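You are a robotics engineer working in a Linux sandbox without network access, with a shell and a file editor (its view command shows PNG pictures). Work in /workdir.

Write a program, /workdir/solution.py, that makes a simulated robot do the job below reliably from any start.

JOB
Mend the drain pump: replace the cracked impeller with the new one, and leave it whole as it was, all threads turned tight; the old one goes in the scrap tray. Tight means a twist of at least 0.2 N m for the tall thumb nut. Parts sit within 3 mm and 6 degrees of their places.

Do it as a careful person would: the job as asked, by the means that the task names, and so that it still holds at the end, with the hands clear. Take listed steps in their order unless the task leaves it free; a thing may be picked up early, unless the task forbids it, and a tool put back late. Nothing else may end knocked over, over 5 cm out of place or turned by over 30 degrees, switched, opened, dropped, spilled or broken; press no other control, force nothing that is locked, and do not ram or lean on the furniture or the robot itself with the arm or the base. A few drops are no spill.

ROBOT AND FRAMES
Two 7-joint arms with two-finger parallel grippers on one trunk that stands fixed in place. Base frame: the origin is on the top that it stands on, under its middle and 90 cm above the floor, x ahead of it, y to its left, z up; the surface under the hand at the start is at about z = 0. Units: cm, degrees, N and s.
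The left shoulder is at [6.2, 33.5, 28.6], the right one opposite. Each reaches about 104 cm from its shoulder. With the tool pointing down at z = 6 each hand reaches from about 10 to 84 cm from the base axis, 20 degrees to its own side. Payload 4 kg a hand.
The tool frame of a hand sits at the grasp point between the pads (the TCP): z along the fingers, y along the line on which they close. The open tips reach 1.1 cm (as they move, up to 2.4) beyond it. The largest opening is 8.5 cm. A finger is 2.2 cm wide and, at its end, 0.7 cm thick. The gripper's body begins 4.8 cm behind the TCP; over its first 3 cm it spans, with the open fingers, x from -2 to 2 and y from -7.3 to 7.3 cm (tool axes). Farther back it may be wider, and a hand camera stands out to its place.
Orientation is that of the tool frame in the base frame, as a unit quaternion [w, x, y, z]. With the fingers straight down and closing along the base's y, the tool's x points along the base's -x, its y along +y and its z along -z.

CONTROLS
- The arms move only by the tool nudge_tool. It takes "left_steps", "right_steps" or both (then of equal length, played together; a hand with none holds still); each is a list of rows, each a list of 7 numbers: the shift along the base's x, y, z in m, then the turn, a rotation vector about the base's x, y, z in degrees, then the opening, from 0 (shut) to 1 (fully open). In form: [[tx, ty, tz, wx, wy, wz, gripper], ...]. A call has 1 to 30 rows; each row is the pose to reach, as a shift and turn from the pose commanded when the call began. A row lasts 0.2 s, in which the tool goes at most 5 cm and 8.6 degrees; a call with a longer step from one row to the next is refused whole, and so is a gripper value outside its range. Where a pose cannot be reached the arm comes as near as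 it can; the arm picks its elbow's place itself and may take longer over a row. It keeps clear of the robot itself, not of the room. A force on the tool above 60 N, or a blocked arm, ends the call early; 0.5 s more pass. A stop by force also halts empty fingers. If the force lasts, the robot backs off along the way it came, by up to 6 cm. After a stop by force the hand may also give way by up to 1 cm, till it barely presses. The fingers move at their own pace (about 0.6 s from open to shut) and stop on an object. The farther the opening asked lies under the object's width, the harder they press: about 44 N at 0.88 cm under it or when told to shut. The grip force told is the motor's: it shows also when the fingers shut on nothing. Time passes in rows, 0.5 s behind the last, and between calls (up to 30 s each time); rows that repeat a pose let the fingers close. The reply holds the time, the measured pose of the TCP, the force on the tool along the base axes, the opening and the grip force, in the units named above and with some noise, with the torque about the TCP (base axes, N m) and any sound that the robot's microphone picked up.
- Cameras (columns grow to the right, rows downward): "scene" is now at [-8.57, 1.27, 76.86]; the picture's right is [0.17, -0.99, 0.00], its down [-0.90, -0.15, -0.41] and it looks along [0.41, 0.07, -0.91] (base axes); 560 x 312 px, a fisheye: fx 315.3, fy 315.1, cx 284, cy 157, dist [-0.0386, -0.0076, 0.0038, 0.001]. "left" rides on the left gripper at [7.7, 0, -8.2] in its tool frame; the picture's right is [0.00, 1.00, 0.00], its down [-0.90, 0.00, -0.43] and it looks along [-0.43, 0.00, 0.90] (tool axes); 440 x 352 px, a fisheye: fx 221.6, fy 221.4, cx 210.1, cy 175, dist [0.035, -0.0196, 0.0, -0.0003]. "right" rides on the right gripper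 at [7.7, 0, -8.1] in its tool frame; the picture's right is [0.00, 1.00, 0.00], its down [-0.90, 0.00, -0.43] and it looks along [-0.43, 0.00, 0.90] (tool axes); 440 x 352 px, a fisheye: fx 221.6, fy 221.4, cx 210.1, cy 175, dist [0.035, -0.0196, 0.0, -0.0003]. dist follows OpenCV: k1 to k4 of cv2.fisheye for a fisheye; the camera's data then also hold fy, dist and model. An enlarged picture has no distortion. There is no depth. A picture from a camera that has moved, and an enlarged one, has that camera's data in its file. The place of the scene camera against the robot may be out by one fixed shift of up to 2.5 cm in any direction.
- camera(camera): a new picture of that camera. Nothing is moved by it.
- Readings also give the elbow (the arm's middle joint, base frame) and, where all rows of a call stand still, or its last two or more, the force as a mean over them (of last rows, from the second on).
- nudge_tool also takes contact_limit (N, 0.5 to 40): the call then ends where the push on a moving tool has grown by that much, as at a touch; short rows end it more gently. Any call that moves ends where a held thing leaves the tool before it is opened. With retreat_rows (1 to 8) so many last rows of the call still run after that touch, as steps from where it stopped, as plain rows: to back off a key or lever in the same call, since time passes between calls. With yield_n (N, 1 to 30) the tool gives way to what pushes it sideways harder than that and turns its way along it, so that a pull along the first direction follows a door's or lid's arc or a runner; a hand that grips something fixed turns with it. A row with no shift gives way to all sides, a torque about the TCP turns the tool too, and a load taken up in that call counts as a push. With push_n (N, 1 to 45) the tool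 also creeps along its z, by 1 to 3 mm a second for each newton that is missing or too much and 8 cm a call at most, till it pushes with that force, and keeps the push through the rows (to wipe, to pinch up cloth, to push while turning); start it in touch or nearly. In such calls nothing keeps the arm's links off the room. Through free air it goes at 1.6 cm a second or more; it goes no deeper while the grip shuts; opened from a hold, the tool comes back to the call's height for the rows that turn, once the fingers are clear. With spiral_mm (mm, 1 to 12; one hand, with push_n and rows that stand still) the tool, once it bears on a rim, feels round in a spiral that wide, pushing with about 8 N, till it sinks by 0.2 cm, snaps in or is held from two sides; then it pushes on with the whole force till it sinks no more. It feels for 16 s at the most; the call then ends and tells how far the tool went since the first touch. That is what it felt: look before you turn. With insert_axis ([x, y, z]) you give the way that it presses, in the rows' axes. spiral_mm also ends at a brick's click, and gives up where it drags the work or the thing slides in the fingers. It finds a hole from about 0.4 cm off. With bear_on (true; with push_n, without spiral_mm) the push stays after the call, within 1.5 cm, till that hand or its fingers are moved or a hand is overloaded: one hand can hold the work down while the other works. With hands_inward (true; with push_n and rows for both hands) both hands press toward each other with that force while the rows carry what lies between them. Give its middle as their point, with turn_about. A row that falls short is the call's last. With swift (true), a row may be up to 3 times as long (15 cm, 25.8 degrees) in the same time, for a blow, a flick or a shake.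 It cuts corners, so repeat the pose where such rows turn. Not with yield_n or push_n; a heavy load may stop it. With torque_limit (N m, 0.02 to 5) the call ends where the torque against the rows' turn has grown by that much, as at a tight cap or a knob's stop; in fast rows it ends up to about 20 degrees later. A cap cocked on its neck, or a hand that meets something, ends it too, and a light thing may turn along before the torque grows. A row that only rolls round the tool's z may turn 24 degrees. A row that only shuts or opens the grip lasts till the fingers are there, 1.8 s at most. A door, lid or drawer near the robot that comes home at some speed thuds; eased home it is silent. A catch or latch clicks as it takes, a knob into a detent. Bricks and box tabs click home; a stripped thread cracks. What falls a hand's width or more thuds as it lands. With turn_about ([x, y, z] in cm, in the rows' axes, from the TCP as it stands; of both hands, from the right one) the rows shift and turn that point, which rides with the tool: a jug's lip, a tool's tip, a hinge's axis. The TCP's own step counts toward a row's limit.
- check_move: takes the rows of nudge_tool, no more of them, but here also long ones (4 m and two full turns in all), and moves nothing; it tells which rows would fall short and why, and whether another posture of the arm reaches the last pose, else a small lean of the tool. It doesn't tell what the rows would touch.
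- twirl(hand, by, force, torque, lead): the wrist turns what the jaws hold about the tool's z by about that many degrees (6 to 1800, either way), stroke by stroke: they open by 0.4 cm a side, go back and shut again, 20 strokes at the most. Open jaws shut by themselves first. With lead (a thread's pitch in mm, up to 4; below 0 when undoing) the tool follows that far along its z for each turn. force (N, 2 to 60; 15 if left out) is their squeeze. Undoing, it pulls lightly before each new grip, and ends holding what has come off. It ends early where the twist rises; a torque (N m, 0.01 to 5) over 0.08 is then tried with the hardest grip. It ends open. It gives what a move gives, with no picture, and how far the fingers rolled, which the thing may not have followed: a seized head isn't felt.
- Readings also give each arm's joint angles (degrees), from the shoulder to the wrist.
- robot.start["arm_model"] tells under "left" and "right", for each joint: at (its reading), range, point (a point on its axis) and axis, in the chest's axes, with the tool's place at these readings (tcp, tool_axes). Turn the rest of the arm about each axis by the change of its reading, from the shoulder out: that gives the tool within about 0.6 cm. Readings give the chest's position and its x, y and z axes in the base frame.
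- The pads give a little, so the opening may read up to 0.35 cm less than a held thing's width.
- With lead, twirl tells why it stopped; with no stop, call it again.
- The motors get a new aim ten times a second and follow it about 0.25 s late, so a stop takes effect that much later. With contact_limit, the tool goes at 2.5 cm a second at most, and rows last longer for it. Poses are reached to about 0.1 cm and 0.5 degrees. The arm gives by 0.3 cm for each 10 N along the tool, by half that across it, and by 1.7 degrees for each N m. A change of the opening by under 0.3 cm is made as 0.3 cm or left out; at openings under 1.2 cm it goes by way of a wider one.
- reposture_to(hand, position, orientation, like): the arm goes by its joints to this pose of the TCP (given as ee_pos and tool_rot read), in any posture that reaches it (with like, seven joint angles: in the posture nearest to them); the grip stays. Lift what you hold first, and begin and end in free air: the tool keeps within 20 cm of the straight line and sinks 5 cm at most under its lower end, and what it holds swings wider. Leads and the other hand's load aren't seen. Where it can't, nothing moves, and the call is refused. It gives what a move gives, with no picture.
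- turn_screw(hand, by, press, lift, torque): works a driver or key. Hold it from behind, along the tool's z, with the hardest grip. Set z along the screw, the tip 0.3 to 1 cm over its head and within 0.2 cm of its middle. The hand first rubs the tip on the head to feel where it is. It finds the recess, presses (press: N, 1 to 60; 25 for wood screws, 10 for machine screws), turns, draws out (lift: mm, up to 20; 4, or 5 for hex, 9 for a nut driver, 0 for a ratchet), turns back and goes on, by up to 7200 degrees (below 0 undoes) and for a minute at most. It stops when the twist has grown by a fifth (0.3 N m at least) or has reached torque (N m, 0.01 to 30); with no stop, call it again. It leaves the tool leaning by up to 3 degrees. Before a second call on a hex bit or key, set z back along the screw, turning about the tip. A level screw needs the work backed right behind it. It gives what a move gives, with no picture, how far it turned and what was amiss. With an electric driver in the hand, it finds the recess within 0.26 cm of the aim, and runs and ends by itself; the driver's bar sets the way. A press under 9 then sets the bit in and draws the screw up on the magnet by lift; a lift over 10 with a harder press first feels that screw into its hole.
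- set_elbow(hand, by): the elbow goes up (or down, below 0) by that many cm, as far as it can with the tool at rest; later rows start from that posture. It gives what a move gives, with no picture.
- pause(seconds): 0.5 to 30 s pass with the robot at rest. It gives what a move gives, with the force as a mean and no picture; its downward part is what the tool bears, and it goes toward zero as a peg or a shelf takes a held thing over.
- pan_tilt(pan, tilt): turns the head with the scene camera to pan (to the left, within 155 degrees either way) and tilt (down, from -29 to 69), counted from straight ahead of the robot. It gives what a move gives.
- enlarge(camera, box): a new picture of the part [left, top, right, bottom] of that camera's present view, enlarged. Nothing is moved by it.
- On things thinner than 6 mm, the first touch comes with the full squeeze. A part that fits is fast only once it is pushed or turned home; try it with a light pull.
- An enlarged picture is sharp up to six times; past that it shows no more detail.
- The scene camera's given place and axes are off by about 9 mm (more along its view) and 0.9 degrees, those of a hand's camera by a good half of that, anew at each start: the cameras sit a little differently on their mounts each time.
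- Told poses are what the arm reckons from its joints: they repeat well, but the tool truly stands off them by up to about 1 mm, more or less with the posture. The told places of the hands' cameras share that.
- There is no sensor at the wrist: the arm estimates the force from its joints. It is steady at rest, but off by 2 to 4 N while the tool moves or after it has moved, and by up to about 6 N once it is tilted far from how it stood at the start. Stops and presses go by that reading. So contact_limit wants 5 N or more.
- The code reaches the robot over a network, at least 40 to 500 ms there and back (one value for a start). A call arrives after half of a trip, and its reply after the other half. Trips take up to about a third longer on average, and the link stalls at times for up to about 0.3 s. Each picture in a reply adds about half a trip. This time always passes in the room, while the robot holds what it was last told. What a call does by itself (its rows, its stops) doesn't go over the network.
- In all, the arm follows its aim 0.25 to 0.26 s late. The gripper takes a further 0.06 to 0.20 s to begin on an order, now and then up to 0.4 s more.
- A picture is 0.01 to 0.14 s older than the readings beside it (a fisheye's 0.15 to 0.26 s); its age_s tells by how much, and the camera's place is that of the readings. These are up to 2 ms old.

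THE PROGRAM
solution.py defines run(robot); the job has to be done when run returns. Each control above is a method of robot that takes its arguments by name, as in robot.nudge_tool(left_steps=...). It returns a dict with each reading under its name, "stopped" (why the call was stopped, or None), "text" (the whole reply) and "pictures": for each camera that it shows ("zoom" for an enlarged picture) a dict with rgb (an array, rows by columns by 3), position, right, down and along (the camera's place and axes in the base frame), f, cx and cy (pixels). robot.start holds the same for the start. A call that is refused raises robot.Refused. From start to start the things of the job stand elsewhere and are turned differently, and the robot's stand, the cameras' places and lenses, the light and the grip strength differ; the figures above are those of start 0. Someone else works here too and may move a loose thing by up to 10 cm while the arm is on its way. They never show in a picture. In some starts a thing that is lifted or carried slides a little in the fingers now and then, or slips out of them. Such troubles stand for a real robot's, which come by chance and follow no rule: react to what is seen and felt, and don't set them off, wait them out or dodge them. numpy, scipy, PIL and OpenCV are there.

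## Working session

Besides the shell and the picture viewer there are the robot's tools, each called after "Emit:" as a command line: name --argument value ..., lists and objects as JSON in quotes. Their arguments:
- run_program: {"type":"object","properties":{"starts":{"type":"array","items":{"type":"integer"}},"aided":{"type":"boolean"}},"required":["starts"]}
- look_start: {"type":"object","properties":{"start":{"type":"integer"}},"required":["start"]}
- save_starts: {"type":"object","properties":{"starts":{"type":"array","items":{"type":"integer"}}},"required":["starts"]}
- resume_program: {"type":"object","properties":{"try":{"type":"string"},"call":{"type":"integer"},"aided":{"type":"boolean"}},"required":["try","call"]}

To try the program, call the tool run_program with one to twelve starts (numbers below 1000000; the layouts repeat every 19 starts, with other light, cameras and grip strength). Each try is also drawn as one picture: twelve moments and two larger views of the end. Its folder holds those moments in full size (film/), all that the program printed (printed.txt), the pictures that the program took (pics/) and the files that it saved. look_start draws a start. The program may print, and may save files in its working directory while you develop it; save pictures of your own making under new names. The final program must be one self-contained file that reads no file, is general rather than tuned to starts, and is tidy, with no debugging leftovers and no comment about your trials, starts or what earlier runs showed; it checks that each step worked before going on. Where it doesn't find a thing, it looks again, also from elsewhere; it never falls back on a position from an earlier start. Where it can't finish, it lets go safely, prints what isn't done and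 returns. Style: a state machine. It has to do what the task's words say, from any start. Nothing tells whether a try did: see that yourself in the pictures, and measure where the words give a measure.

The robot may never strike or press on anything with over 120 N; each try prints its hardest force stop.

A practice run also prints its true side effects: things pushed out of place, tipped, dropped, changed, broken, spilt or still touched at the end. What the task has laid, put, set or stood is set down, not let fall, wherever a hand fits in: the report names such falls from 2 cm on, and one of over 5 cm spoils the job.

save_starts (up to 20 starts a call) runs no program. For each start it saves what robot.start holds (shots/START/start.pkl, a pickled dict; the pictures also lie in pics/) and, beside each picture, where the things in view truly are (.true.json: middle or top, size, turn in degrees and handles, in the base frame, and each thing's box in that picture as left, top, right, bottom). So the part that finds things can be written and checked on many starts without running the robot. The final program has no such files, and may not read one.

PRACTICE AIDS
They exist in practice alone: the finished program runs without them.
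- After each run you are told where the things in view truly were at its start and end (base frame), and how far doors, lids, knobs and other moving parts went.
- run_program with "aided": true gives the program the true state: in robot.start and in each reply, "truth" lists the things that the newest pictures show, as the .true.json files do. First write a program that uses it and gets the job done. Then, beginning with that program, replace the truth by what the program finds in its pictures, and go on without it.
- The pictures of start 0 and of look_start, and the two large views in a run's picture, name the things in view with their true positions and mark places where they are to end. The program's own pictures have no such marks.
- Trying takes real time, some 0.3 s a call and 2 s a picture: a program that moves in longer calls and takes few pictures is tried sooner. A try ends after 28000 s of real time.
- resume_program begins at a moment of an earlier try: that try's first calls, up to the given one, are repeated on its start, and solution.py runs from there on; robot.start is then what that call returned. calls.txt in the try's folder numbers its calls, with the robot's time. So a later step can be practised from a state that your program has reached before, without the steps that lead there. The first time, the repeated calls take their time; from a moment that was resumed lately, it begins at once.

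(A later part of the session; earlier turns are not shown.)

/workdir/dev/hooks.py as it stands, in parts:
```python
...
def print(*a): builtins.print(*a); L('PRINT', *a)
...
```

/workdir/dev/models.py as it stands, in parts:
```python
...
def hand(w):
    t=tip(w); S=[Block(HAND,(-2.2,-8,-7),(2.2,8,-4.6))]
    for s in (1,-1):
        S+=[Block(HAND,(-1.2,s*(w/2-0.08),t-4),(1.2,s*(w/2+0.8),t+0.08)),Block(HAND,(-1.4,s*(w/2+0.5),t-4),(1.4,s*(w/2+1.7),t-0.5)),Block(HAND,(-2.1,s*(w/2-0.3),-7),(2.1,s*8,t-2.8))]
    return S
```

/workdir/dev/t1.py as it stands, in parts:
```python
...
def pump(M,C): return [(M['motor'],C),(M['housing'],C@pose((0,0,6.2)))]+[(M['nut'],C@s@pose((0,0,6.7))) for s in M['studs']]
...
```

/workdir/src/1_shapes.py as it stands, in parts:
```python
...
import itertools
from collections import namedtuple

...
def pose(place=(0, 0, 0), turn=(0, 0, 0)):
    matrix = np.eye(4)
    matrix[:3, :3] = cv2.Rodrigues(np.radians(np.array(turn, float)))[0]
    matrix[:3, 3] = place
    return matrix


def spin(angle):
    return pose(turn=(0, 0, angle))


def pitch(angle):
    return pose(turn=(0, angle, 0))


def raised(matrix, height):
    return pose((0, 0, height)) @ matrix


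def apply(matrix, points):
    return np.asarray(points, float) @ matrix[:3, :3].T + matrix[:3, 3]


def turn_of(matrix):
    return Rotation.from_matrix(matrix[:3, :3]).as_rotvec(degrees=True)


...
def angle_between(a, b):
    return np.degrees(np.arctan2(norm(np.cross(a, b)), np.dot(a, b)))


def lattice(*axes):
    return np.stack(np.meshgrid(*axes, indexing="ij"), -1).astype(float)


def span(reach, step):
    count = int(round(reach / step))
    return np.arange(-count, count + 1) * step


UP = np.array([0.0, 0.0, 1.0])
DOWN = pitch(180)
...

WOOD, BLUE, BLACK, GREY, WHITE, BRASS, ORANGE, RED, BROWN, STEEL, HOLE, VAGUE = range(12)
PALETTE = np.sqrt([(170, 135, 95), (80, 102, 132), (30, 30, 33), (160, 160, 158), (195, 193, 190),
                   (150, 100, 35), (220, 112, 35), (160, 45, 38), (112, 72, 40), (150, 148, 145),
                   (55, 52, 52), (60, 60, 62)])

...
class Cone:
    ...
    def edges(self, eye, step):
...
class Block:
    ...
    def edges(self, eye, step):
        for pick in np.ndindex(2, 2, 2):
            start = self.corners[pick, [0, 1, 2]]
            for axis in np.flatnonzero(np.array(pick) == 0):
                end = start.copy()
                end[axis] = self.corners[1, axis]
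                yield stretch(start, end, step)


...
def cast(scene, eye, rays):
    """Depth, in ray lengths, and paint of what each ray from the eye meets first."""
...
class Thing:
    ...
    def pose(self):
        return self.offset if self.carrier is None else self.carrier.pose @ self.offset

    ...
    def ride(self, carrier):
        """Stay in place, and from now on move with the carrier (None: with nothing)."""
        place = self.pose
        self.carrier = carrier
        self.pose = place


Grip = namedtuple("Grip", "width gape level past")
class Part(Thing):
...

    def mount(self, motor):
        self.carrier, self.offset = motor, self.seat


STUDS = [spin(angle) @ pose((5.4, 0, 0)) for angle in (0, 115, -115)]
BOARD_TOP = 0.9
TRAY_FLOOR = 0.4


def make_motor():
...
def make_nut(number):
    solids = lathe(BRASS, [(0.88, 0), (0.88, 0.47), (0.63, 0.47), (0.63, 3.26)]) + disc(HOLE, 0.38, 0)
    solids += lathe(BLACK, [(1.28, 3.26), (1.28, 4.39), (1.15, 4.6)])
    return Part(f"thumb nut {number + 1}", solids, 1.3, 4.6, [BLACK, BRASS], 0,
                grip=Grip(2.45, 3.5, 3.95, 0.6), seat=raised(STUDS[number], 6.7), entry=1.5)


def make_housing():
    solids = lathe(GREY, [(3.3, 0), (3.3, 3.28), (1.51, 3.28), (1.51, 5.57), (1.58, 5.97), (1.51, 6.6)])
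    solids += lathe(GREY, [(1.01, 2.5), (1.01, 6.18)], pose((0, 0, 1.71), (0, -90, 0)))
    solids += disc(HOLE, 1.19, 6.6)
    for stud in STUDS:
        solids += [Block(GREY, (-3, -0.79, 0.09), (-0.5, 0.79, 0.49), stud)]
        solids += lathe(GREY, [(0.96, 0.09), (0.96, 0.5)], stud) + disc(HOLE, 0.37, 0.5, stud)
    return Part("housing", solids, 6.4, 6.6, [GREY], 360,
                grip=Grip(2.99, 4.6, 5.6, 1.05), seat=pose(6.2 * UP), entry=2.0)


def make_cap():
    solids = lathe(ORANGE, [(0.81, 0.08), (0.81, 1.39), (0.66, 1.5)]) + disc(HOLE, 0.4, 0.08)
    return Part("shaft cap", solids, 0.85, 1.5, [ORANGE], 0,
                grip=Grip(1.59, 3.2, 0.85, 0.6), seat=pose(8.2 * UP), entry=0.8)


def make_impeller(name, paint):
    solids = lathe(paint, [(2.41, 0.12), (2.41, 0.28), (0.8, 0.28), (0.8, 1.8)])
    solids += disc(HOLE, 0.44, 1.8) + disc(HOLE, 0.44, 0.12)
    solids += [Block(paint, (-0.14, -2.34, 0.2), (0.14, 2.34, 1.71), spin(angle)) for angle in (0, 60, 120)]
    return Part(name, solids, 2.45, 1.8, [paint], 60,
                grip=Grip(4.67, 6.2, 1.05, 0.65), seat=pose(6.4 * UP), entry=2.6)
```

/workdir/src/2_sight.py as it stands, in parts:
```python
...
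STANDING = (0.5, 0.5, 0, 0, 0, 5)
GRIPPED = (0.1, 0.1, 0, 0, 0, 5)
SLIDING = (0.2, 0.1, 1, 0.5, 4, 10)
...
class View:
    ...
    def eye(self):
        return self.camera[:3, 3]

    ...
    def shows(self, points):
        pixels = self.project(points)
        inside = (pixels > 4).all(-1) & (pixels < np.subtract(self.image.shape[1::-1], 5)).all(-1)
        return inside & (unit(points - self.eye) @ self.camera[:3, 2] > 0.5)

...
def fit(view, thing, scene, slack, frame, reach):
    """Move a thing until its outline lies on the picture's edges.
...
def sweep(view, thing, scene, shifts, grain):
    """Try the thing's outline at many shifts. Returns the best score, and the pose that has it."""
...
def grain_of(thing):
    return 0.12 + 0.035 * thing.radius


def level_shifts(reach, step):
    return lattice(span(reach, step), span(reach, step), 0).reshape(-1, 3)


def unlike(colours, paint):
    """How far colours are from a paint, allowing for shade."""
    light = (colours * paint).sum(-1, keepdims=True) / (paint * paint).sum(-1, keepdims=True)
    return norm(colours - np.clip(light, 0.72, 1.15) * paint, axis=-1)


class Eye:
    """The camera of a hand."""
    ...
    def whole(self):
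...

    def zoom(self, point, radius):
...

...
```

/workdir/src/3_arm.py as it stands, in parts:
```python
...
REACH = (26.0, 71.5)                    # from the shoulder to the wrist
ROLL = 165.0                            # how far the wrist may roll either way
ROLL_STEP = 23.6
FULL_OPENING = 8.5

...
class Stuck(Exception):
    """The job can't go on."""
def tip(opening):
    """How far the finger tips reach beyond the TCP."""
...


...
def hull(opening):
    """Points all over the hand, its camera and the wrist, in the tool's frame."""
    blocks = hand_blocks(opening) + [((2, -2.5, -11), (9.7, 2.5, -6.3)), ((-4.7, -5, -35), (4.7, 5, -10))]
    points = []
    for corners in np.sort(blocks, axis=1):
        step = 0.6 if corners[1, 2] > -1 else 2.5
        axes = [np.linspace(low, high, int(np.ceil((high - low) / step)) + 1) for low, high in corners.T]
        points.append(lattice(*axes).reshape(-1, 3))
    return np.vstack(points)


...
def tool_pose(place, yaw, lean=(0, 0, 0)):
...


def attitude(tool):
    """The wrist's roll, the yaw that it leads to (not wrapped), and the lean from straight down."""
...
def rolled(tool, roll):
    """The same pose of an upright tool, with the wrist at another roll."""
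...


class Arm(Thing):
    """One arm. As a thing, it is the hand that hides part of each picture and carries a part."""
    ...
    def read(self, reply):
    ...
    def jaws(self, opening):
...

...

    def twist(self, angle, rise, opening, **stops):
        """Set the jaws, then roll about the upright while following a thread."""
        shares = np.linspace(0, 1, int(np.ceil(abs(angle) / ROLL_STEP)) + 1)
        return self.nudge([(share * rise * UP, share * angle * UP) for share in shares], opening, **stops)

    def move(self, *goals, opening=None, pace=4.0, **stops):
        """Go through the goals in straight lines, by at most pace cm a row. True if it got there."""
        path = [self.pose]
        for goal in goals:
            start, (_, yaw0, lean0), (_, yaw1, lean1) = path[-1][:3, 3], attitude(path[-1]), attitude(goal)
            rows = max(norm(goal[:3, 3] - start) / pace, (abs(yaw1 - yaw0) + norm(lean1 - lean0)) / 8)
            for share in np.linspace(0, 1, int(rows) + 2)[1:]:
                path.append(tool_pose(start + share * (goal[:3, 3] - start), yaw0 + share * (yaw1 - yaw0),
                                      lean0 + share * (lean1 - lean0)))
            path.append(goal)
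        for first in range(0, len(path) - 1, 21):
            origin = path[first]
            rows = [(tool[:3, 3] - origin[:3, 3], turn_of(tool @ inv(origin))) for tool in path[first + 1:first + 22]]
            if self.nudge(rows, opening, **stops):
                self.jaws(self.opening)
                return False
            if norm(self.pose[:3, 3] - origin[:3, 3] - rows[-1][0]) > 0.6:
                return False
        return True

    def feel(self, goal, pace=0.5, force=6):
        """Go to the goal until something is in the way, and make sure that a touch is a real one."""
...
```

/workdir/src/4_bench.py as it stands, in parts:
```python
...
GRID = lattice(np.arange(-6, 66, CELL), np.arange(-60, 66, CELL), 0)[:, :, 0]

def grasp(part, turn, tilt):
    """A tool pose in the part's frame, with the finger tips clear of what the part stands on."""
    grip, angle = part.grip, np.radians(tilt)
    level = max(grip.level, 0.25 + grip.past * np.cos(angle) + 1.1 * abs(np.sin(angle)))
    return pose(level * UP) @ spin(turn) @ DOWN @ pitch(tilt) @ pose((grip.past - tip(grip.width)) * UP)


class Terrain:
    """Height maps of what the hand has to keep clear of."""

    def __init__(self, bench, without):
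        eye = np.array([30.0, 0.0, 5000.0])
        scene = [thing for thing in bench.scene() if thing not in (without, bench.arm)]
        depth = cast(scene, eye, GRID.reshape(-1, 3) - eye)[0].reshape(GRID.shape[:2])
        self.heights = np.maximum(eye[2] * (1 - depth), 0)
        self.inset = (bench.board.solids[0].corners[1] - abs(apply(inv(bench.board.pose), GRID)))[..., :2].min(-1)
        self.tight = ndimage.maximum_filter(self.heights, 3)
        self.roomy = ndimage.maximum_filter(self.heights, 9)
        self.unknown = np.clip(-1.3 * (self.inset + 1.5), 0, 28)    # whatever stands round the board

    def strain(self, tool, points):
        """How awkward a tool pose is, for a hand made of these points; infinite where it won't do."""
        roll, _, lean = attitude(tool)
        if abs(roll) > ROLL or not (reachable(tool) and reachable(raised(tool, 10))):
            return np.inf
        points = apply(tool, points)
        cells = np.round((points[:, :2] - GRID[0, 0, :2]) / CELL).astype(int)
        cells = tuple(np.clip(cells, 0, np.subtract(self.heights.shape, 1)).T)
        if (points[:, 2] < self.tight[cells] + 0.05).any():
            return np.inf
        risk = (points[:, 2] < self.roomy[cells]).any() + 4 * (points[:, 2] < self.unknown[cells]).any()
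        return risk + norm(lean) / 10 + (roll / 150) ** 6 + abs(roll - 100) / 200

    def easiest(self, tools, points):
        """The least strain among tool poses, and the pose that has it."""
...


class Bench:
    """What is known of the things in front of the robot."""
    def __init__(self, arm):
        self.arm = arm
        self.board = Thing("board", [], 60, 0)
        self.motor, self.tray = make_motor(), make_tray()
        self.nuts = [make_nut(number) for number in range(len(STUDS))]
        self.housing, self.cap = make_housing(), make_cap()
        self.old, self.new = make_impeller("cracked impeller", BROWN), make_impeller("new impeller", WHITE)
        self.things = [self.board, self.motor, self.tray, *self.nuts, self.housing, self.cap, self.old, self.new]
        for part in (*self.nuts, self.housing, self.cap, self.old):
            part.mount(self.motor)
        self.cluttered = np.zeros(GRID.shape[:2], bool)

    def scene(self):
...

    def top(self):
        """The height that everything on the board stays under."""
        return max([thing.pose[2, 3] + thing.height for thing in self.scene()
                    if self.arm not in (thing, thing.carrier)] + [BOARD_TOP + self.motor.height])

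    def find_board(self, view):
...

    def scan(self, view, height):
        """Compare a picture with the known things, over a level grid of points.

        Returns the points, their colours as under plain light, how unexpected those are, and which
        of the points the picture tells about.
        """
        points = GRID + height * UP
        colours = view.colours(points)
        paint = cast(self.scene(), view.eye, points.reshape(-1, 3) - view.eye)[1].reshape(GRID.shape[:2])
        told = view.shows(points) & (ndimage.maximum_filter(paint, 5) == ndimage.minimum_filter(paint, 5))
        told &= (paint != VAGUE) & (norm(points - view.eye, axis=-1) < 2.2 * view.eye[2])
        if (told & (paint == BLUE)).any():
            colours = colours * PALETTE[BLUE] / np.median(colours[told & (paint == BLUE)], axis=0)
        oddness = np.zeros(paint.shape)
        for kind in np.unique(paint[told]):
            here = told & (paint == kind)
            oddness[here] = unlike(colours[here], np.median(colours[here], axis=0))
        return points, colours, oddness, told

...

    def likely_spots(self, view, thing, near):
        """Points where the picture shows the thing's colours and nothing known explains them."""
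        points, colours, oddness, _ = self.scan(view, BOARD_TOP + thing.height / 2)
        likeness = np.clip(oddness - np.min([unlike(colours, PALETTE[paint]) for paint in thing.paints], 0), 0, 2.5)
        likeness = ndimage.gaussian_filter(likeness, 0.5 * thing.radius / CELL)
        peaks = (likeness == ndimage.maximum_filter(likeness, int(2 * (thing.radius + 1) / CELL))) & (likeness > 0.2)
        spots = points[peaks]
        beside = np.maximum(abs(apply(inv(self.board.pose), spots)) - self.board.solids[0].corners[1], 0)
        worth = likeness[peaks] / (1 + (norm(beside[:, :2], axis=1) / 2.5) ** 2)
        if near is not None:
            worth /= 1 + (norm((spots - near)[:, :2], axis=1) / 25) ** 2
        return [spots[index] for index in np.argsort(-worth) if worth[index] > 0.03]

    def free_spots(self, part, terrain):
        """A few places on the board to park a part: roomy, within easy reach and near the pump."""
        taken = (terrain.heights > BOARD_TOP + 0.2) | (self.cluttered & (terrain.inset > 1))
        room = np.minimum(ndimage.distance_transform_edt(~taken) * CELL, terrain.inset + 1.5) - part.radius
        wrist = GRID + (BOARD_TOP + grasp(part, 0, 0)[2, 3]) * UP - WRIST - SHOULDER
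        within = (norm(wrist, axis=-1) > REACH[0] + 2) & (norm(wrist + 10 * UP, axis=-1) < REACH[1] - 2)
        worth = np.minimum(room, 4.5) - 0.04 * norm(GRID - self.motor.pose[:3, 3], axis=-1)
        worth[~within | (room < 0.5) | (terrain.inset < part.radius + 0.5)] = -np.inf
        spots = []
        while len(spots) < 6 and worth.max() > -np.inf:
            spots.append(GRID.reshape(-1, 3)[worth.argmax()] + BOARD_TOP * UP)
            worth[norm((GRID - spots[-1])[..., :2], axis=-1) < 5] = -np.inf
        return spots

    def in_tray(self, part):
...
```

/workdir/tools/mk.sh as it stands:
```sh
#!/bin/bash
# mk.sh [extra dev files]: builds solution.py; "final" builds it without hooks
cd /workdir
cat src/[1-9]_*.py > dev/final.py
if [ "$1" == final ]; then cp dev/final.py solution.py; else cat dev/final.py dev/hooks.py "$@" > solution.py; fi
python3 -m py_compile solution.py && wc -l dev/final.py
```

View /workdir/runs/008_start17/film.png

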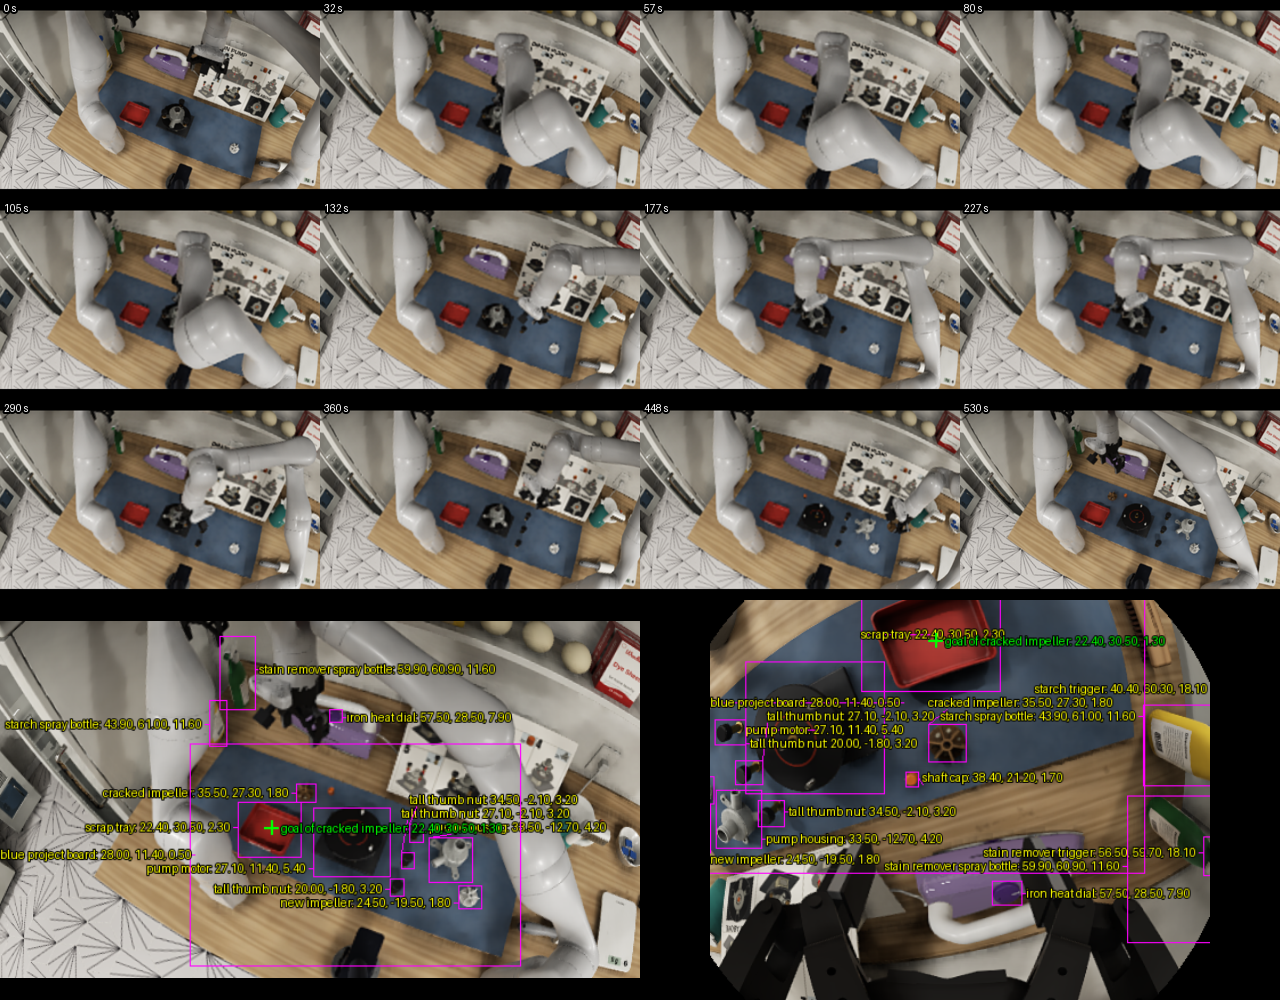

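```bash
cd /workdir && cp -r src src_v1 && python3 - <<'E'
import re
def sub(path, old, new, n=1):
    s=open(path).read(); assert s.count(old)>=1, (path, old); 
    if n==1: assert s.count(old)==1, (path, old, s.count(old))
    open(path,'w').write(s.replace(old,new))
p='src/1_shapes.py'
sub(p,"from collections import namedtuple","from collections import Counter, namedtuple")
sub(p,'''WOOD, BLUE, BLACK, GREY, WHITE, BRASS, ORANGE, RED, BROWN, STEEL, HOLE, VAGUE = range(12)
PALETTE = np.sqrt([(170, 135, 95), (80, 102, 132), (30, 30, 33), (160, 160, 158), (195, 193, 190),
                   (150, 100, 35), (220, 112, 35), (160, 45, 38), (112, 72, 40), (150, 148, 145),
                   (55, 52, 52), (60, 60, 62)])''','''WOOD, BLUE, BLACK, GREY, WHITE, SNOW, BRASS, ORANGE, RED, BROWN, TAN, STEEL, HOLE, VAGUE = range(14)
PALETTE = np.sqrt([(170, 135, 95), (80, 102, 132), (30, 30, 33), (160, 160, 158), (195, 193, 190),
                   (215, 213, 210), (150, 100, 35), (220, 112, 35), (160, 45, 38), (112, 72, 40),
                   (130, 85, 48), (150, 148, 145), (55, 52, 52), (60, 60, 62)])''')
sub(p,'''        for pick in np.ndindex(2, 2, 2):
''','''        for pick in np.ndindex(2, 2, 1 if self.corners[0, 2] == self.corners[1, 2] else 2):
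''')
sub(p,'''    def mount(self, motor):
        self.carrier, self.offset = motor, self.seat
''','''    def mount(self, motor):
        self.carrier, self.offset = motor, self.seat

    def tipping(self, *attitudes):
        """Add the ways in which the part lies when it has tipped over."""
        points = np.vstack([apply(solid.at, edge) for solid in self.solids for edge, _ in solid.edges(UP, 0.2)])
        self.rests += [raised(turn, -apply(turn, points)[:, 2].min()) for turn in attitudes]
        return self
''')
sub(p,"grip=Grip(2.45, 3.5, 3.95, 0.6), seat=raised(STUDS[number], 6.7), entry=1.5)",
      "grip=Grip(2.45, 3.5, 3.95, 1.15), seat=raised(STUDS[number], 6.7), entry=1.5\n                ).tipping(pitch(83), pitch(180))")
sub(p,"grip=Grip(2.99, 4.6, 5.6, 1.05), seat=pose(6.2 * UP), entry=2.0)",
      "grip=Grip(2.99, 4.6, 5.6, 1.35), seat=pose(6.2 * UP), entry=2.0\n                ).tipping(pitch(101) @ spin(57.5), pitch(101) @ spin(-57.5))")
sub(p,"grip=Grip(1.59, 3.2, 0.85, 0.6), seat=pose(8.2 * UP), entry=0.8)",
      "grip=Grip(1.59, 3.2, 0.85, 0.6), seat=pose(8.2 * UP), entry=0.8\n                ).tipping(pitch(90), pitch(180))")
sub(p,'''def make_impeller(name, paint):''','''def make_impeller(name, paint, lit):''')
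sub(p,'''    solids += [Block(paint, (-0.14, -2.34, 0.2), (0.14, 2.34, 1.71), spin(angle)) for angle in (0, 60, 120)]
''','''    for angle in (0, 60, 120):
        solids += [Block(paint, (-0.14, -2.34, 0.2), (0.14, 2.34, 1.67), spin(angle)),
                   Block(lit, (-0.14, -2.34, 1.71), (0.14, 2.34, 1.71), spin(angle))]
''')
sub(p,"grip=Grip(4.67, 6.2, 1.05, 0.65), seat=pose(6.4 * UP), entry=2.6)",
      "grip=Grip(4.67, 6.2, 1.05, 0.65), seat=pose(6.4 * UP), entry=2.6\n                ).tipping(pitch(55), pitch(180))")

p='src/2_sight.py'
sub(p,"GRIPPED = (","ROUGH = (1, 1, 1, 0, 0, 5)\nTHREADED = (0.05, 0.05, 0.5, 0, 0, 2)\nGRIPPED = (")

p='src/3_arm.py'
sub(p,"ROLL_STEP = 23.6\n","TURN_STEP, ROLL_STEP = 8.0, 23.0        # the most that a row turns, and that it rolls\n")
sub(p,'''    """Points all over the hand, its camera and the wrist, in the tool's frame."""''','''    """Points all over the hand, the wrist, the camera and its line of sight, in the tool's frame."""''')
sub(p,"    points = []\n    for corners","    points = [np.linspace((7.7, 0, -8.1), (2.0, 0, 0), 12)]\n    for corners")
s=open(p).read()
a=s.index("    def twist(self"); b=s.index("    def move(self")
s=s[:a]+s[b:]
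s=s.replace('''opening=None, pace=4.0, **stops):
        """Go through the goals in straight lines, by at most pace cm a row. True if it got there."""''','''opening=None, pace=4.0, turn=TURN_STEP, **stops):
        """Go through the goals in straight lines, by at most pace and turn a row. True if it got there."""''')
s=s.replace("norm(lean1 - lean0)) / 8)","norm(lean1 - lean0)) / turn)")
open(p,'w').write(s)

p='src/4_bench.py'
s=open(p).read()
a=s.index("def grasp("); b=s.index("class Terrain")
s=s[:a]+'''def grasp(part, turn=0, tilt=0, depth=1.0):
    """A tool pose in the part's frame, with the finger tips clear of what the part stands on."""
    grip, angle = part.grip, np.radians(tilt)
    past = depth * grip.past
    level = max(grip.level, 0.25 + past * np.cos(angle) + 1.1 * abs(np.sin(angle)))
    return pose(level * UP) @ spin(turn) @ DOWN @ pitch(tilt) @ pose((past - tip(grip.width)) * UP)


def tilt_of(matrix):
    return angle_between(UP, matrix[:3, 2])


'''+s[b:]
s=s.replace('''        self.unknown = np.clip(''','''        self.snags = bench.snags
        self.unknown = np.clip(''')
s=s.replace('''        if abs(roll) > ROLL or not''','''        if abs(roll) > ROLL or norm(lean) > LEAN or not''')
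s=s.replace('''        return risk + norm(lean) / 10''','''        risk += 3 * sum(norm((tool - snag)[:2, 3]) < 2 and norm(turn_of(tool @ inv(snag))) < 25 for snag in self.snags)
        return risk + norm(lean) / 10''')
s=s.replace('''make_impeller("cracked impeller", BROWN), make_impeller("new impeller", WHITE)''','''make_impeller("cracked impeller", BROWN, TAN), make_impeller("new impeller", WHITE, SNOW)''')
s=s.replace('''        self.cluttered = np.zeros(GRID.shape[:2], bool)
''','''        self.snags = []                 # tool poses that the hand didn't get to
''')
s=s.replace('''    def top(self):''','''    def loose(self):
        """The things that stand on the board by themselves."""
        return [thing for thing in self.things if thing.carrier is None and thing is not self.board]

    def top(self):''')
a=s.index("    def scan("); b=s.index("        likeness = np.clip(")
s=s[:a]+'''    def likely_spots(self, view, thing, near):
        """Points where the picture shows the thing's colours and nothing known explains them."""
        points = GRID + (BOARD_TOP + thing.height / 2) * UP
        colours = view.colours(points)
        paint = cast(self.scene(), view.eye, points.reshape(-1, 3) - view.eye)[1].reshape(GRID.shape[:2])
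        told = view.shows(points) & (ndimage.maximum_filter(paint, 5) == ndimage.minimum_filter(paint, 5))
        told &= (paint != VAGUE) & (norm(points - view.eye, axis=-1) < 2.2 * view.eye[2])
        if (told & (paint == BLUE)).any():
            colours = colours * PALETTE[BLUE] / np.median(colours[told & (paint == BLUE)], axis=0)
        oddness = np.zeros(paint.shape)
        for kind in np.unique(paint[told]):
            here = told & (paint == kind)
            oddness[here] = unlike(colours[here], np.median(colours[here], axis=0))
'''+s[b:]
s=s.replace('''        taken = (terrain.heights > BOARD_TOP + 0.2) | (self.cluttered & (terrain.inset > 1))
''','''        taken = terrain.heights > BOARD_TOP + 0.2
        for snag in self.snags:
            taken |= norm((GRID - snag[:3, 3])[..., :2], axis=-1) < 1
''')
s=s.replace("grasp(part, 0, 0)","grasp(part)")
open(p,'w').write(s)
sub('src/3_arm.py',"ROLL = 165.0                            # how far the wrist may roll either way\n","ROLL, LEAN = 165.0, 68.0                # how far the wrist may roll, and the tool may lean\n")
E
cat > src/5_job.py <<'E'
# --------------------------------------------------------------------------------------------- job

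PARK, SCRAP, SEAT = "set aside", "put in the scrap tray", "fitted"
LOOKOUTS = [tool_pose((x, y, 30), -10) for x, y in
            ((32, 2), (31, 18), (32, -16), (41, 6), (24, 10), (41, -14), (25, 23), (30, -30), (22, -6))]
IDLE_PLACE, IDLE_TURN, IDLE_JOINTS = [6, 78, 36], [0, 0.7071, 0.7071, 0], [-90, 10, 0, 85, 0, 85, 0]
THREAD_PITCH = 0.1
THREAD_LENGTH = 0.6
SWING = 90                              # a stroke rolls the wrist from this far one way to the other
STROKES = 20                            # the most that a nut may take
TIGHT = 0.3                             # N m
SQUEEZE = 1.2                           # how far under a part's width the jaws are told to go
SURE = 0.55                             # share of an outline that has to be seen
TRIES = 16                              # goes at one task


class Repair:
    """The state machine. Each state is a method that returns the next one, or None at the end."""

    def __init__(self, robot):
        self.robot = robot
        self.arm = Arm(robot, "right")
        self.eye = Eye(robot, self.arm)
        self.bench = bench = Bench(self.arm)
        self.tasks = [(part, PARK) for part in (*bench.nuts, bench.housing, bench.cap)] + [(bench.old, SCRAP)]
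        self.tasks += [(part, SEAT) for part in (bench.new, bench.cap, bench.housing, *reversed(bench.nuts))]
        self.tries = Counter()          # goes at each task
        self.fitted = set()             # parts that were put on the pump and found to be home
        self.goal = None                # where the part goes now: PARK may come before the task's own goal
        self.hold = None                # the planned tool pose in the part's frame
        self.place = None               # the planned pose of the part at its goal
        self.misses = 0                 # failed insertions in the present hold
        self.reviewed = False           # everything has been looked at since the last descent

    def run(self):
        state = self.survey
        while state:
            try:
                state = state()
            except Slipped:
                state = self.recover
            except (Stuck, self.robot.Refused) as trouble:
                print(f"Stopping: {trouble}")
                state = None if state == self.give_up else self.give_up
        for part, goal in self.tasks:
            print(f"Not done: the {part.name} is not {goal}.")

    @property
    def part(self):
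        return self.tasks[0][0]

    def count_try(self):
        self.tries[self.tasks[0]] += 1
        if self.tries[self.tasks[0]] > TRIES:
            raise Stuck(f"too many tries with the {self.part.name}")

    # ---- moving

    def over(self, tool):
        """The tool pose, lifted so that the hand and its load pass over everything on the board."""
        points, load = hull(0.0), self.arm.load
        lowest = apply(tool, points)[:, 2].min()
        if load:
            rim = lattice([-load.radius, load.radius], [-load.radius, load.radius], [0, load.height])
            lowest = min(lowest, apply(tool @ load.offset, rim)[..., 2].min())
        return raised(tool, max(0, self.bench.top() + 1.2 - lowest))

    def travel(self, tool, opening=None):
        """Rise, then go to above a tool pose. A pose that is out of reach is noted as a snag."""
        start, end = self.over(self.arm.pose), self.over(tool)
        pace = 2.0 if self.arm.load else 4.0
        if start[2, 3] > self.arm.level + 0.3:
            self.arm.move(start, pace=pace)
        for _ in range(2):
            if self.arm.move(end, opening=opening, pace=pace):
                return True
        self.bench.snags.append(tool)
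        return False

    def descend(self, tool):
        """Line up over a tool pose, then go down to it unless something is in the way."""
        self.reviewed = False
        if norm((tool - self.arm.pose)[:2, 3]) > 0.15 or norm(turn_of(tool @ inv(self.arm.pose))) > 1:
            self.arm.move(raised(tool, self.arm.level - tool[2, 3]), pace=2.0)
        return self.arm.feel(tool)

    def go_to_lookout(self, lookout):
        if norm((lookout - self.arm.pose)[:3, 3]) > 1:
            self.travel(lookout, None if self.arm.load else FULL_OPENING)

    def let_go(self):
        part, self.arm.load = self.arm.load, None
        part.ride(None)
        self.arm.jaws(part.grip.gape)

    # ---- turning nuts

    def nut_pose(self, nut, roll):
        """The tool pose for turning a nut on its stud."""
        return rolled(self.bench.motor.pose @ raised(nut.seat, THREAD_LENGTH) @ grasp(nut), roll)

    def stroke(self, roll, **stops):
        """Grip the nut and turn it along its thread, up to this roll. True if it turned that far."""
        arm = self.arm
        end = raised(rolled(arm.pose, roll), THREAD_PITCH * (roll - arm.roll) / 360)
        return arm.move(arm.pose, end, opening=self.part.grip.width - SQUEEZE, turn=ROLL_STEP, **stops)

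    def wind_back(self, axis, roll):
        """Let go of the nut, centre the hand on its axis and roll back for the next stroke."""
        arm = self.arm
        arm.jaws(self.part.grip.gape)
        tool = self.nut_pose(self.part, arm.roll)
        tool[:2, 3] = axis[:2]
        arm.move(tool, rolled(tool, roll), turn=ROLL_STEP)

    # ---- looking

    def see(self, thing, reach=1.0, around=None):
        """Look where a thing should be, and correct its pose. False if it isn't there."""
        before, grain = thing.pose, grain_of(thing)
        view = self.eye.zoom(*(around or (thing.middle, thing.size + reach)))
        scene = self.bench.scene()
        if reach > 2 * grain:
            thing.pose = sweep(view, thing, scene, level_shifts(reach, grain), grain)[1]
        if fit(view, thing, scene, STANDING, pose(thing.middle), 2 * grain)[0] > SURE:
            return True
        thing.pose = before
        return False

    def see_pump(self, part, reach=1.0):
        """Look at the pump round the seat of a part."""
        place = apply(self.bench.motor.pose @ part.seat, UP)
        return self.see(self.bench.motor, reach, (place, 5.5 if part in self.bench.nuts else 8.0))

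    def see_part(self, part, reach=1.0):
        """Look at a part, or at the pump if the part is on it."""
        return self.see_pump(part, reach) if part.carrier is self.bench.motor else self.see(part, reach)

    def see_seated(self, part):
        """Look for a part on its stud or shaft, home or not, and note how high it sits."""
        part.mount(self.bench.motor)
        view = self.eye.zoom(part.middle + part.entry / 2 * UP, part.size + 1.5)
        scene, grain = self.bench.scene(), grain_of(part)
        part.pose = sweep(view, part, scene, np.outer(np.arange(0, part.entry, grain), UP), grain)[1]
        if fit(view, part, scene, THREADED, pose(part.middle), 2 * grain)[0] > SURE:
            return True
        part.ride(None)
        return False

    def see_load(self):
        """Measure how the part sits between the fingers. False if it can't be made out."""
        part = self.arm.load
        before, grain = part.offset, grain_of(part)
        view = self.eye.zoom(part.middle, part.size + 1.3)
        scene = self.bench.scene()

        def between_pads():
            return pose(apply(part.pose, part.grip.level * UP), turn_of(self.arm.pose))

        share = fit(view, part, scene, GRIPPED, between_pads(), grain)[0]
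        options = [(share + 0.05 * (abs((part.offset - before)[0, 3]) < 0.15), part.offset)]
        for start in (before, part.offset):
            part.offset = start
            shifts = lattice(span(0.5, grain), 0, span(2.0, grain)).reshape(-1, 3) @ self.arm.pose[:3, :3].T
            part.pose = sweep(view, part, scene, shifts, grain)[1]
            options.append((fit(view, part, scene, SLIDING, between_pads(), 3 * grain)[0], part.offset))
        share, found = max(options, key=lambda option: option[0])
        part.offset = found if share > SURE else before
        return share > SURE

    def undisturbed(self):
        """Whether all things round the hand still stand where they were last seen."""
        if self.reviewed:
            return True
        view, scene = self.eye.whole(), self.bench.scene()
        for thing in self.bench.loose():
            before = thing.pose
            share, count = fit(view, thing, scene, STANDING, pose(thing.middle), 0.4)
            thing.pose = before
            if count > 40 and share < 0.3:
                return False
        return True

    def recognise(self, thing, spot, facing, slack):
        """Zoom in on a spot, and try there every way in which the thing can lie."""
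        view = self.eye.zoom(spot, thing.size + 2.5)
        ray = spot - view.eye
        ground = [other for other in self.bench.scene() if other is not self.arm]
        floor = max(0, view.eye[2] + ray[2] * cast(ground, view.eye, ray[None])[0][0])
        grain, guesses = grain_of(thing), []
        shifts = level_shifts(1.2 + 0.25 * thing.size, grain)
        for rest in thing.rests:
            middle = apply(rest, UP * thing.height / 2)
            place = view.eye + ray * (floor + middle[2] - view.eye[2]) / ray[2]
            repeats = thing.repeats if abs(rest[2, 2]) > 0.999 else 360
            for turn in span(repeats / 2, np.degrees(1.5 * grain / thing.size)):
                thing.pose = pose(place, (facing + turn) * UP) @ pose(-middle) @ rest
                guesses.append(sweep(view, thing, self.bench.scene(), shifts, grain))
        tried, fits = [], []
        for _, guess in sorted(guesses, key=lambda option: -option[0]):
            if len(tried) < 7 and all(norm(turn_of(guess @ inv(other))) > 14 for other in tried):
                tried.append(guess)
                thing.pose = guess
                share, count = fit(view, thing, self.bench.scene(), slack, pose(thing.middle), 2.5 * grain)
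                fits.append(((share - 0.45) * count, share, thing.pose))
        _, share, found = max(fits, key=lambda option: option[0])
        thing.pose = found if share > SURE else None
        return share > SURE

    def find(self, thing, last=None, slack=STANDING):
        """Search for a thing, from one lookout after another, beginning near its last pose."""
        motor = self.bench.motor
        near = None if last is None else last[:3, 3]
        reference = motor.pose if last is None else last
        facing = 0 if reference is None else np.degrees(np.arctan2(reference[1, 0], reference[0, 0]))
        start = self.arm.pose[:3, 3] if near is None else near
        by_seat = isinstance(thing, Part) and near is not None and norm((last - motor.pose @ thing.seat)[:2, 3]) < 2
        for lookout in sorted(LOOKOUTS, key=lambda tool: norm((tool[:3, 3] - start)[:2])):
            self.go_to_lookout(lookout)
            if by_seat and self.see_seated(thing):
                return
            thing.carrier, thing.offset = None, None
            for spot in self.bench.likely_spots(self.eye.whole(), thing, near)[:3]:
                if self.recognise(thing, spot, facing, slack):
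                    return
        raise Stuck(f"can't find the {thing.name}")

    # ---- planning

    def places(self, part, goal, terrain):
        """Groups of poses that the part may take at its goal, the best group first."""
        turns = [spin(angle) for angle in range(0, 360, 20)]
        if goal == SEAT:
            seat = self.bench.motor.pose @ part.seat
            return [[seat] if part.repeats else [seat @ turn for turn in turns]]
        if goal == SCRAP:
            floor = raised(self.bench.tray.pose, TRAY_FLOOR)
            return [[floor @ turn @ rest for turn in turns] for rest in (part.rests[0], part.rests[-1])]
        rests = [rest for rest in part.rests if tilt_of(rest) < max(1, tilt_of(part.pose) - 60)]
        return [[pose(spot) @ turn @ rest for turn in turns]
                for rest in rests for spot in self.bench.free_spots(part, terrain)]

    def plan_hold(self, part, goal, terrain):
        """The easiest hold that takes the part from where it is to the goal, or None."""
        points, threading = hull(part.grip.gape), part in self.bench.nuts and goal == SEAT
        tilts = [0] if threading else span(30 if goal == SEAT else 180, 10)
        holds = []
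        for turn, tilt, depth in itertools.product(range(0, 360, 60 if part.repeats == 60 else 20),
                                                   tilts, (1.0, 0.6, 0.3)):
            hold = grasp(part, turn, tilt, depth)
            holds.append((terrain.strain(part.pose @ hold, points) + 4 * (1 - depth), hold))
        holds.sort(key=lambda option: option[0])
        for places in self.places(part, goal, terrain):
            least, best = np.inf, None
            for strain, hold in holds:
                if strain < least and not threading:
                    strain += terrain.easiest([place @ hold for place in places], points)[0]
                if strain < least:
                    least, best = strain, hold
            if best is not None:
                return best
        return None

    def plan_place(self, goal):
        """The easiest pose at the goal for the part as it is held, or None."""
        part = self.arm.load
        terrain, hold = Terrain(self.bench, part), inv(part.offset)
        if part in self.bench.nuts and goal == SEAT:
            tool = self.bench.motor.pose @ part.seat @ hold
            turn = spin(SWING - attitude(tool)[0])
            return self.bench.motor.pose @ part.seat @ turn if norm(attitude(tool)[2]) < 8 else None
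        points = hull(part.grip.gape)
        for spare in (0.0,) if goal == SEAT else (0.0, 1.0, 5.0):
            for places in self.places(part, goal, terrain):
                strain, tool = terrain.easiest([raised(place @ hold, spare) for place in places], points)
                if strain < np.inf:
                    return raised(tool, -spare) @ part.offset
        return None

    # ---- states

    def survey(self):
        """Take the idle arm out of the way, and find the board and the pump."""
        idle = Arm(self.robot, "left")
        idle.move(raised(idle.pose, max(0, IDLE_PLACE[2] - idle.level)))
        self.robot.reposture_to(hand="left", position=IDLE_PLACE, orientation=IDLE_TURN, like=IDLE_JOINTS)
        for lookout in LOOKOUTS:
            self.travel(lookout, FULL_OPENING)
            if self.bench.find_board(self.eye.whole()):
                self.find(self.bench.motor, slack=ROUGH)
                return self.calibrate
        raise Stuck("can't find the board")

    def calibrate(self):
        """Look at the pump from four sides, to learn how the camera sits on the hand."""
        motor, views, places = self.bench.motor, [], []
        above, grain = tool_pose(apply(motor.pose, 20 * UP), 0), grain_of(motor)
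        for roll in (135, 45, -45, -135):
            self.travel(rolled(above, roll))
            view = self.eye.zoom(apply(motor.pose, 7 * UP), 10)
            scene = self.bench.scene()
            motor.pose = sweep(view, motor, scene, level_shifts(3, grain), grain)[1]
            if fit(view, motor, scene, ROUGH, pose(motor.middle), 0.8)[0] < SURE:
                self.count_try()
                self.find(motor, motor.pose, ROUGH)
                return self.calibrate
            views.append(view)
            places.append(motor.pose[:3, 3])
        middle = np.r_[np.mean(places, axis=0)[:2], BOARD_TOP]
        motor.pose = pose(middle, turn_of(motor.pose))
        shift = np.mean([(middle - place) @ view.camera[:3, :3] for view, place in zip(views, places)], axis=0)
        self.eye.error = self.eye.error @ pose(shift)
        if self.eye.calibrate(views, motor, self.bench.scene()) < SURE:
            self.count_try()
            self.eye.error = np.eye(4)
            return self.calibrate
        return self.review

    def review(self):
        """Look at all that stands on the board, and search for what isn't where it was."""
        lost = {thing: None for thing in self.bench.loose() if thing.offset is None}
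        for thing in sorted(set(self.bench.loose()) - set(lost), key=lambda thing: -thing.middle[1]):
            self.go_to_lookout(min(LOOKOUTS[:3], key=lambda tool: norm(tool[:3, 3] - thing.middle)))
            if not self.see(thing):
                lost[thing], thing.offset = thing.pose, None
        for thing in sorted(lost, key=lambda thing: -thing.size):
            self.find(thing, lost[thing])
        self.reviewed = True
        return self.carry if self.arm.load else self.choose

    def choose(self):
        """Strike off the tasks that are done, and go on with the first one that isn't."""
        while self.tasks:
            part, goal = self.tasks[0]
            if goal == SEAT:
                done = part in self.fitted
            elif goal == SCRAP:
                done = self.bench.in_tray(part)
            else:
                done = part.middle[2] < 6 and norm((part.middle - self.bench.motor.middle)[:2]) > 10
            if not done:
                return self.approach
            self.tasks.pop(0)
        return self.inspect

    def approach(self):
        """Plan a hold on the part, go above it and see whether it is there."""
        self.count_try()
        part, self.goal = self.tasks[0]
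        if part.carrier and self.goal == SEAT:
            self.goal = PARK
        if part.carrier and part in self.bench.nuts:
            self.hold = inv(part.pose) @ self.nut_pose(part, -SWING)
        else:
            terrain = Terrain(self.bench, part)
            self.hold = self.plan_hold(part, self.goal, terrain)
            if self.hold is None:
                self.goal, self.hold = PARK, self.plan_hold(part, PARK, terrain)
            if self.hold is None:
                raise Stuck(f"no way to get at the {part.name}")
        before = part.middle
        if not self.travel(part.pose @ self.hold, part.grip.gape):
            return self.approach
        if not (self.see_part(part, 2.0) and self.undisturbed()):
            return self.review
        return self.grip if norm(part.middle - before) < 1.5 else self.approach

    def grip(self):
        """Go down round the part, make sure that it is still there, and shut the jaws on it."""
        part, arm, before = self.part, self.arm, self.part.middle
        if not (self.descend(part.pose @ self.hold) and self.see_part(part, 0.0)):
            self.bench.snags.append(part.pose @ self.hold)
            return self.review
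        if norm(part.middle - before) > 0.5:
            return self.approach
        arm.move(part.pose @ self.hold)
        if part.carrier and part in self.bench.nuts:
            return self.unscrew
        arm.jaws(part.grip.width - SQUEEZE)
        if abs(arm.width - part.grip.width) < 0.3:
            return self.lift
        arm.jaws(part.grip.gape)
        self.bench.snags.append(arm.pose)
        return self.review

    def unscrew(self):
        """Undo the nut by half turns. Near the end of its thread, try after each whether it comes up."""
        nut, arm = self.part, self.arm
        height = (nut.offset - nut.seat)[2, 3]
        for _ in range(STROKES):
            start = arm.pose
            if not self.stroke(SWING) or abs(arm.width - nut.grip.width) > 0.3:
                break
            axis, height = (start + arm.pose)[:3, 3] / 2, height + THREAD_PITCH / 2
            if height > 0.95 * THREAD_LENGTH and arm.move(raised(arm.pose, 0.8), pace=0.1, contact_limit=6):
                nut.pose = arm.pose @ inv(grasp(nut))
                return self.lift
            self.wind_back(axis, -SWING)
        arm.jaws(nut.grip.gape)
        return self.review

    def lift(self):
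        """Draw the gripped part straight up, off its stud or shaft if it is on one."""
        part, arm = self.part, self.arm
        carrier, start = part.carrier, arm.pose
        part.ride(arm)
        arm.load, self.misses = part, 0
        if arm.feel(raised(start, part.entry + 0.5), force=20 if part is self.bench.cap else 9):
            return self.carry
        arm.feel(start)
        self.let_go()
        if carrier:
            part.mount(carrier)
        return self.review

    def carry(self):
        """Take the part to above its goal, and see that the goal and the hold are as thought."""
        part = self.part
        place = self.plan_place(self.goal)
        if place is None and self.goal == PARK:
            raise Stuck(f"no room for the {part.name}")
        if place is None or not self.travel(place @ inv(part.offset)):
            self.count_try()
            self.goal = PARK
            return self.carry
        if not self.see_load() and self.goal == SEAT:
            self.goal = PARK
            return self.carry
        goal_there = (self.see_pump(part, 2.0) if self.goal == SEAT else
                      self.see(self.bench.tray, 2.0) if self.goal == SCRAP else True)
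        if not (goal_there and self.undisturbed()):
            self.count_try()
            return self.review
        self.place = self.plan_place(self.goal)
        if self.place is None or norm((self.place - place)[:3, 3]) > 2.5:
            self.count_try()
            return self.carry
        return self.insert if self.goal == SEAT else self.set_down

    def set_down(self):
        """Lower the part until it touches, let go, and see that it stays."""
        part, arm = self.part, self.arm
        tool = self.place @ inv(part.offset)
        if self.descend(raised(tool, 0.7)) and arm.feel(raised(tool, -0.5), pace=0.15):
            arm.feel(raised(tool, -6), pace=0.3)
        if arm.level > tool[2, 3] + 1.5:
            self.see_load()
            if part.pose[2, 3] > self.place[2, 3] + 1.5:
                self.count_try()
                self.bench.snags.append(tool)
                return self.review
        self.let_go()
        part.pose = self.place
        arm.move(self.over(arm.pose))
        return self.choose if self.see(part) else self.review

    def insert(self):
        """Line the part up just above its stud or shaft, and feel it down."""
        part, arm, motor = self.part, self.arm, self.bench.motor
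        seat = inv(motor.pose) @ self.place

        def tool(height):
            return raised(motor.pose @ seat @ inv(part.offset), height)

        self.descend(tool(part.entry + 0.5))
        for _ in range(3):
            if not (self.see_load() and self.see_pump(part, 0.0)):
                self.count_try()
                return self.carry
            off = norm((tool(part.entry + 0.5) - arm.pose)[:3, 3])
            arm.move(tool(part.entry + 0.5), pace=0.5)
            if off < 0.25:
                break
        arm.feel(tool(-0.3), pace=0.15)
        short = arm.level - tool(0)[2, 3]
        if part in self.bench.nuts and 0.2 < short < 1.0:
            return self.screw
        if part is self.bench.cap and abs(short) < 0.4:
            return self.press
        if abs(short) < 0.25:
            return self.confirm
        self.count_try()
        self.misses += 1
        arm.feel(tool(part.entry + 0.5), force=20)
        if self.misses < 3:
            return self.insert
        self.goal = PARK
        return self.carry

    def press(self):
        """Push the cap until it snaps home."""
        arm, pushed, level = self.arm, 0.0, self.arm.level
        while "snap" not in arm.reply["text"] and pushed < 1.5:
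            arm.lift(-0.2)
            pushed += 0.2
        snapped = "snap" in arm.reply["text"]
        arm.lift(pushed - (level - arm.level))
        if snapped:
            return self.confirm
        self.count_try()
        return self.lift

    def screw(self):
        """Run the nut down its thread by half turns, until it bears."""
        nut, arm = self.part, self.arm
        arm.load = None
        nut.mount(self.bench.motor)
        axis = nut.middle
        for _ in range(STROKES):
            self.wind_back(axis, SWING)
            start = arm.pose
            if not self.stroke(-SWING, torque_limit=0.2):
                return self.tighten
            axis = (start + arm.pose)[:3, 3] / 2
        arm.jaws(nut.grip.gape)
        return self.review

    def tighten(self):
        arm = self.arm
        self.wind_back(arm.pose[:3, 3], 45)
        arm.read(self.robot.twirl(hand=arm.side, by=360, torque=TIGHT, lead=10 * THREAD_PITCH))
        tight = arm.reply["stopped"]
        arm.jaws(self.part.grip.gape)
        if tight:
            return self.confirm
        self.count_try()
        return self.screw

    def confirm(self):
        """Let go of a part that has gone home, and see that it sits in its place."""
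        part, motor = self.part, self.bench.motor
        if self.arm.load:
            self.let_go()
        part.mount(motor)
        self.arm.move(raised(self.arm.pose, 4.5))
        self.see_pump(part, 0.0)
        if self.see_seated(part) and norm((part.offset - part.seat)[:3, 3]) < 0.25:
            part.mount(motor)
            self.fitted.add(part)
            return self.choose
        return self.review

    def recover(self):
        """A part has slipped out: take the hand away and search for the part."""
        part, self.arm.load = self.arm.load, None
        part.ride(None)
        self.arm.jaws(part.grip.gape)
        self.find(part, part.pose)
        return self.review

    def inspect(self):
        """Make sure that the cracked impeller still lies in the tray."""
        self.review()
        if self.bench.in_tray(self.bench.old):
            return None
        self.tasks.append((self.bench.old, SCRAP))
        return self.choose

    def give_up(self):
        """Set down whatever is in the hand, and take the hand away."""
        arm = self.arm
        try:
            if arm.load:
                place = self.plan_place(PARK)
                if place is not None:
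                    self.travel(place @ inv(arm.load.offset))
                arm.feel(raised(arm.pose, -arm.level), pace=0.3)
                self.let_go()
        except Slipped:
            arm.load = None
        arm.jaws(max(arm.opening, arm.width + 1))
        self.travel(raised(arm.pose, max(0, 25 - arm.level)))


def run(robot):
    Repair(robot).run()
E
cat dev/t2.py; tools/mk.sh
```

```text
# offline test of the survey on stored wide pictures
from final import *
import pickle,time,sys
np.set_printoptions(precision=2,suppress=True,linewidth=170)
class R: pass
for s in (1,2,3,5,6,10,14,17):
    r=pickle.load(open(f'../runs/005_start{s}/wide.pkl','rb')); rob=R(); rob.start=pickle.load(open(f'../shots/{s}/start.pkl','rb'))
    rep=Repair(rob); b=rep.bench; v=rep.eye.view(r); rep.eye.zoom=lambda *a: v
    t0=time.time(); ok=b.find_board(v); print(s,ok,b.board.pose[:2,3],turn_of(b.board.pose),b.board.solids[0].corners[1],[t['centre'] for t in r['truth'] if 'board' in t['name']])
    for th,nm in ((b.motor,'pump motor'),(b.tray,'scrap tray'),(b.new,'new impeller')):
        sp=b.likely_spots(v,th,None); t1=time.time()
        ok=rep.recognise(th,sp[0],0)
        print('   ',nm,len(sp),np.array(sp[:3])[:,:2].ravel(),ok,ok and th.middle,ok and turn_of(th.pose)[2].round(1),[(t['centre'],t['yaw']) for t in r['truth'] if t['name']==nm],'%.1f'%(time.time()-t1))
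    b.note_clutter(v); print('   clutter',(b.cluttered&(Terrain(b,None).inset>1)).sum(),'%.1f'%(time.time()-t0))
1330 dev/final.py
```

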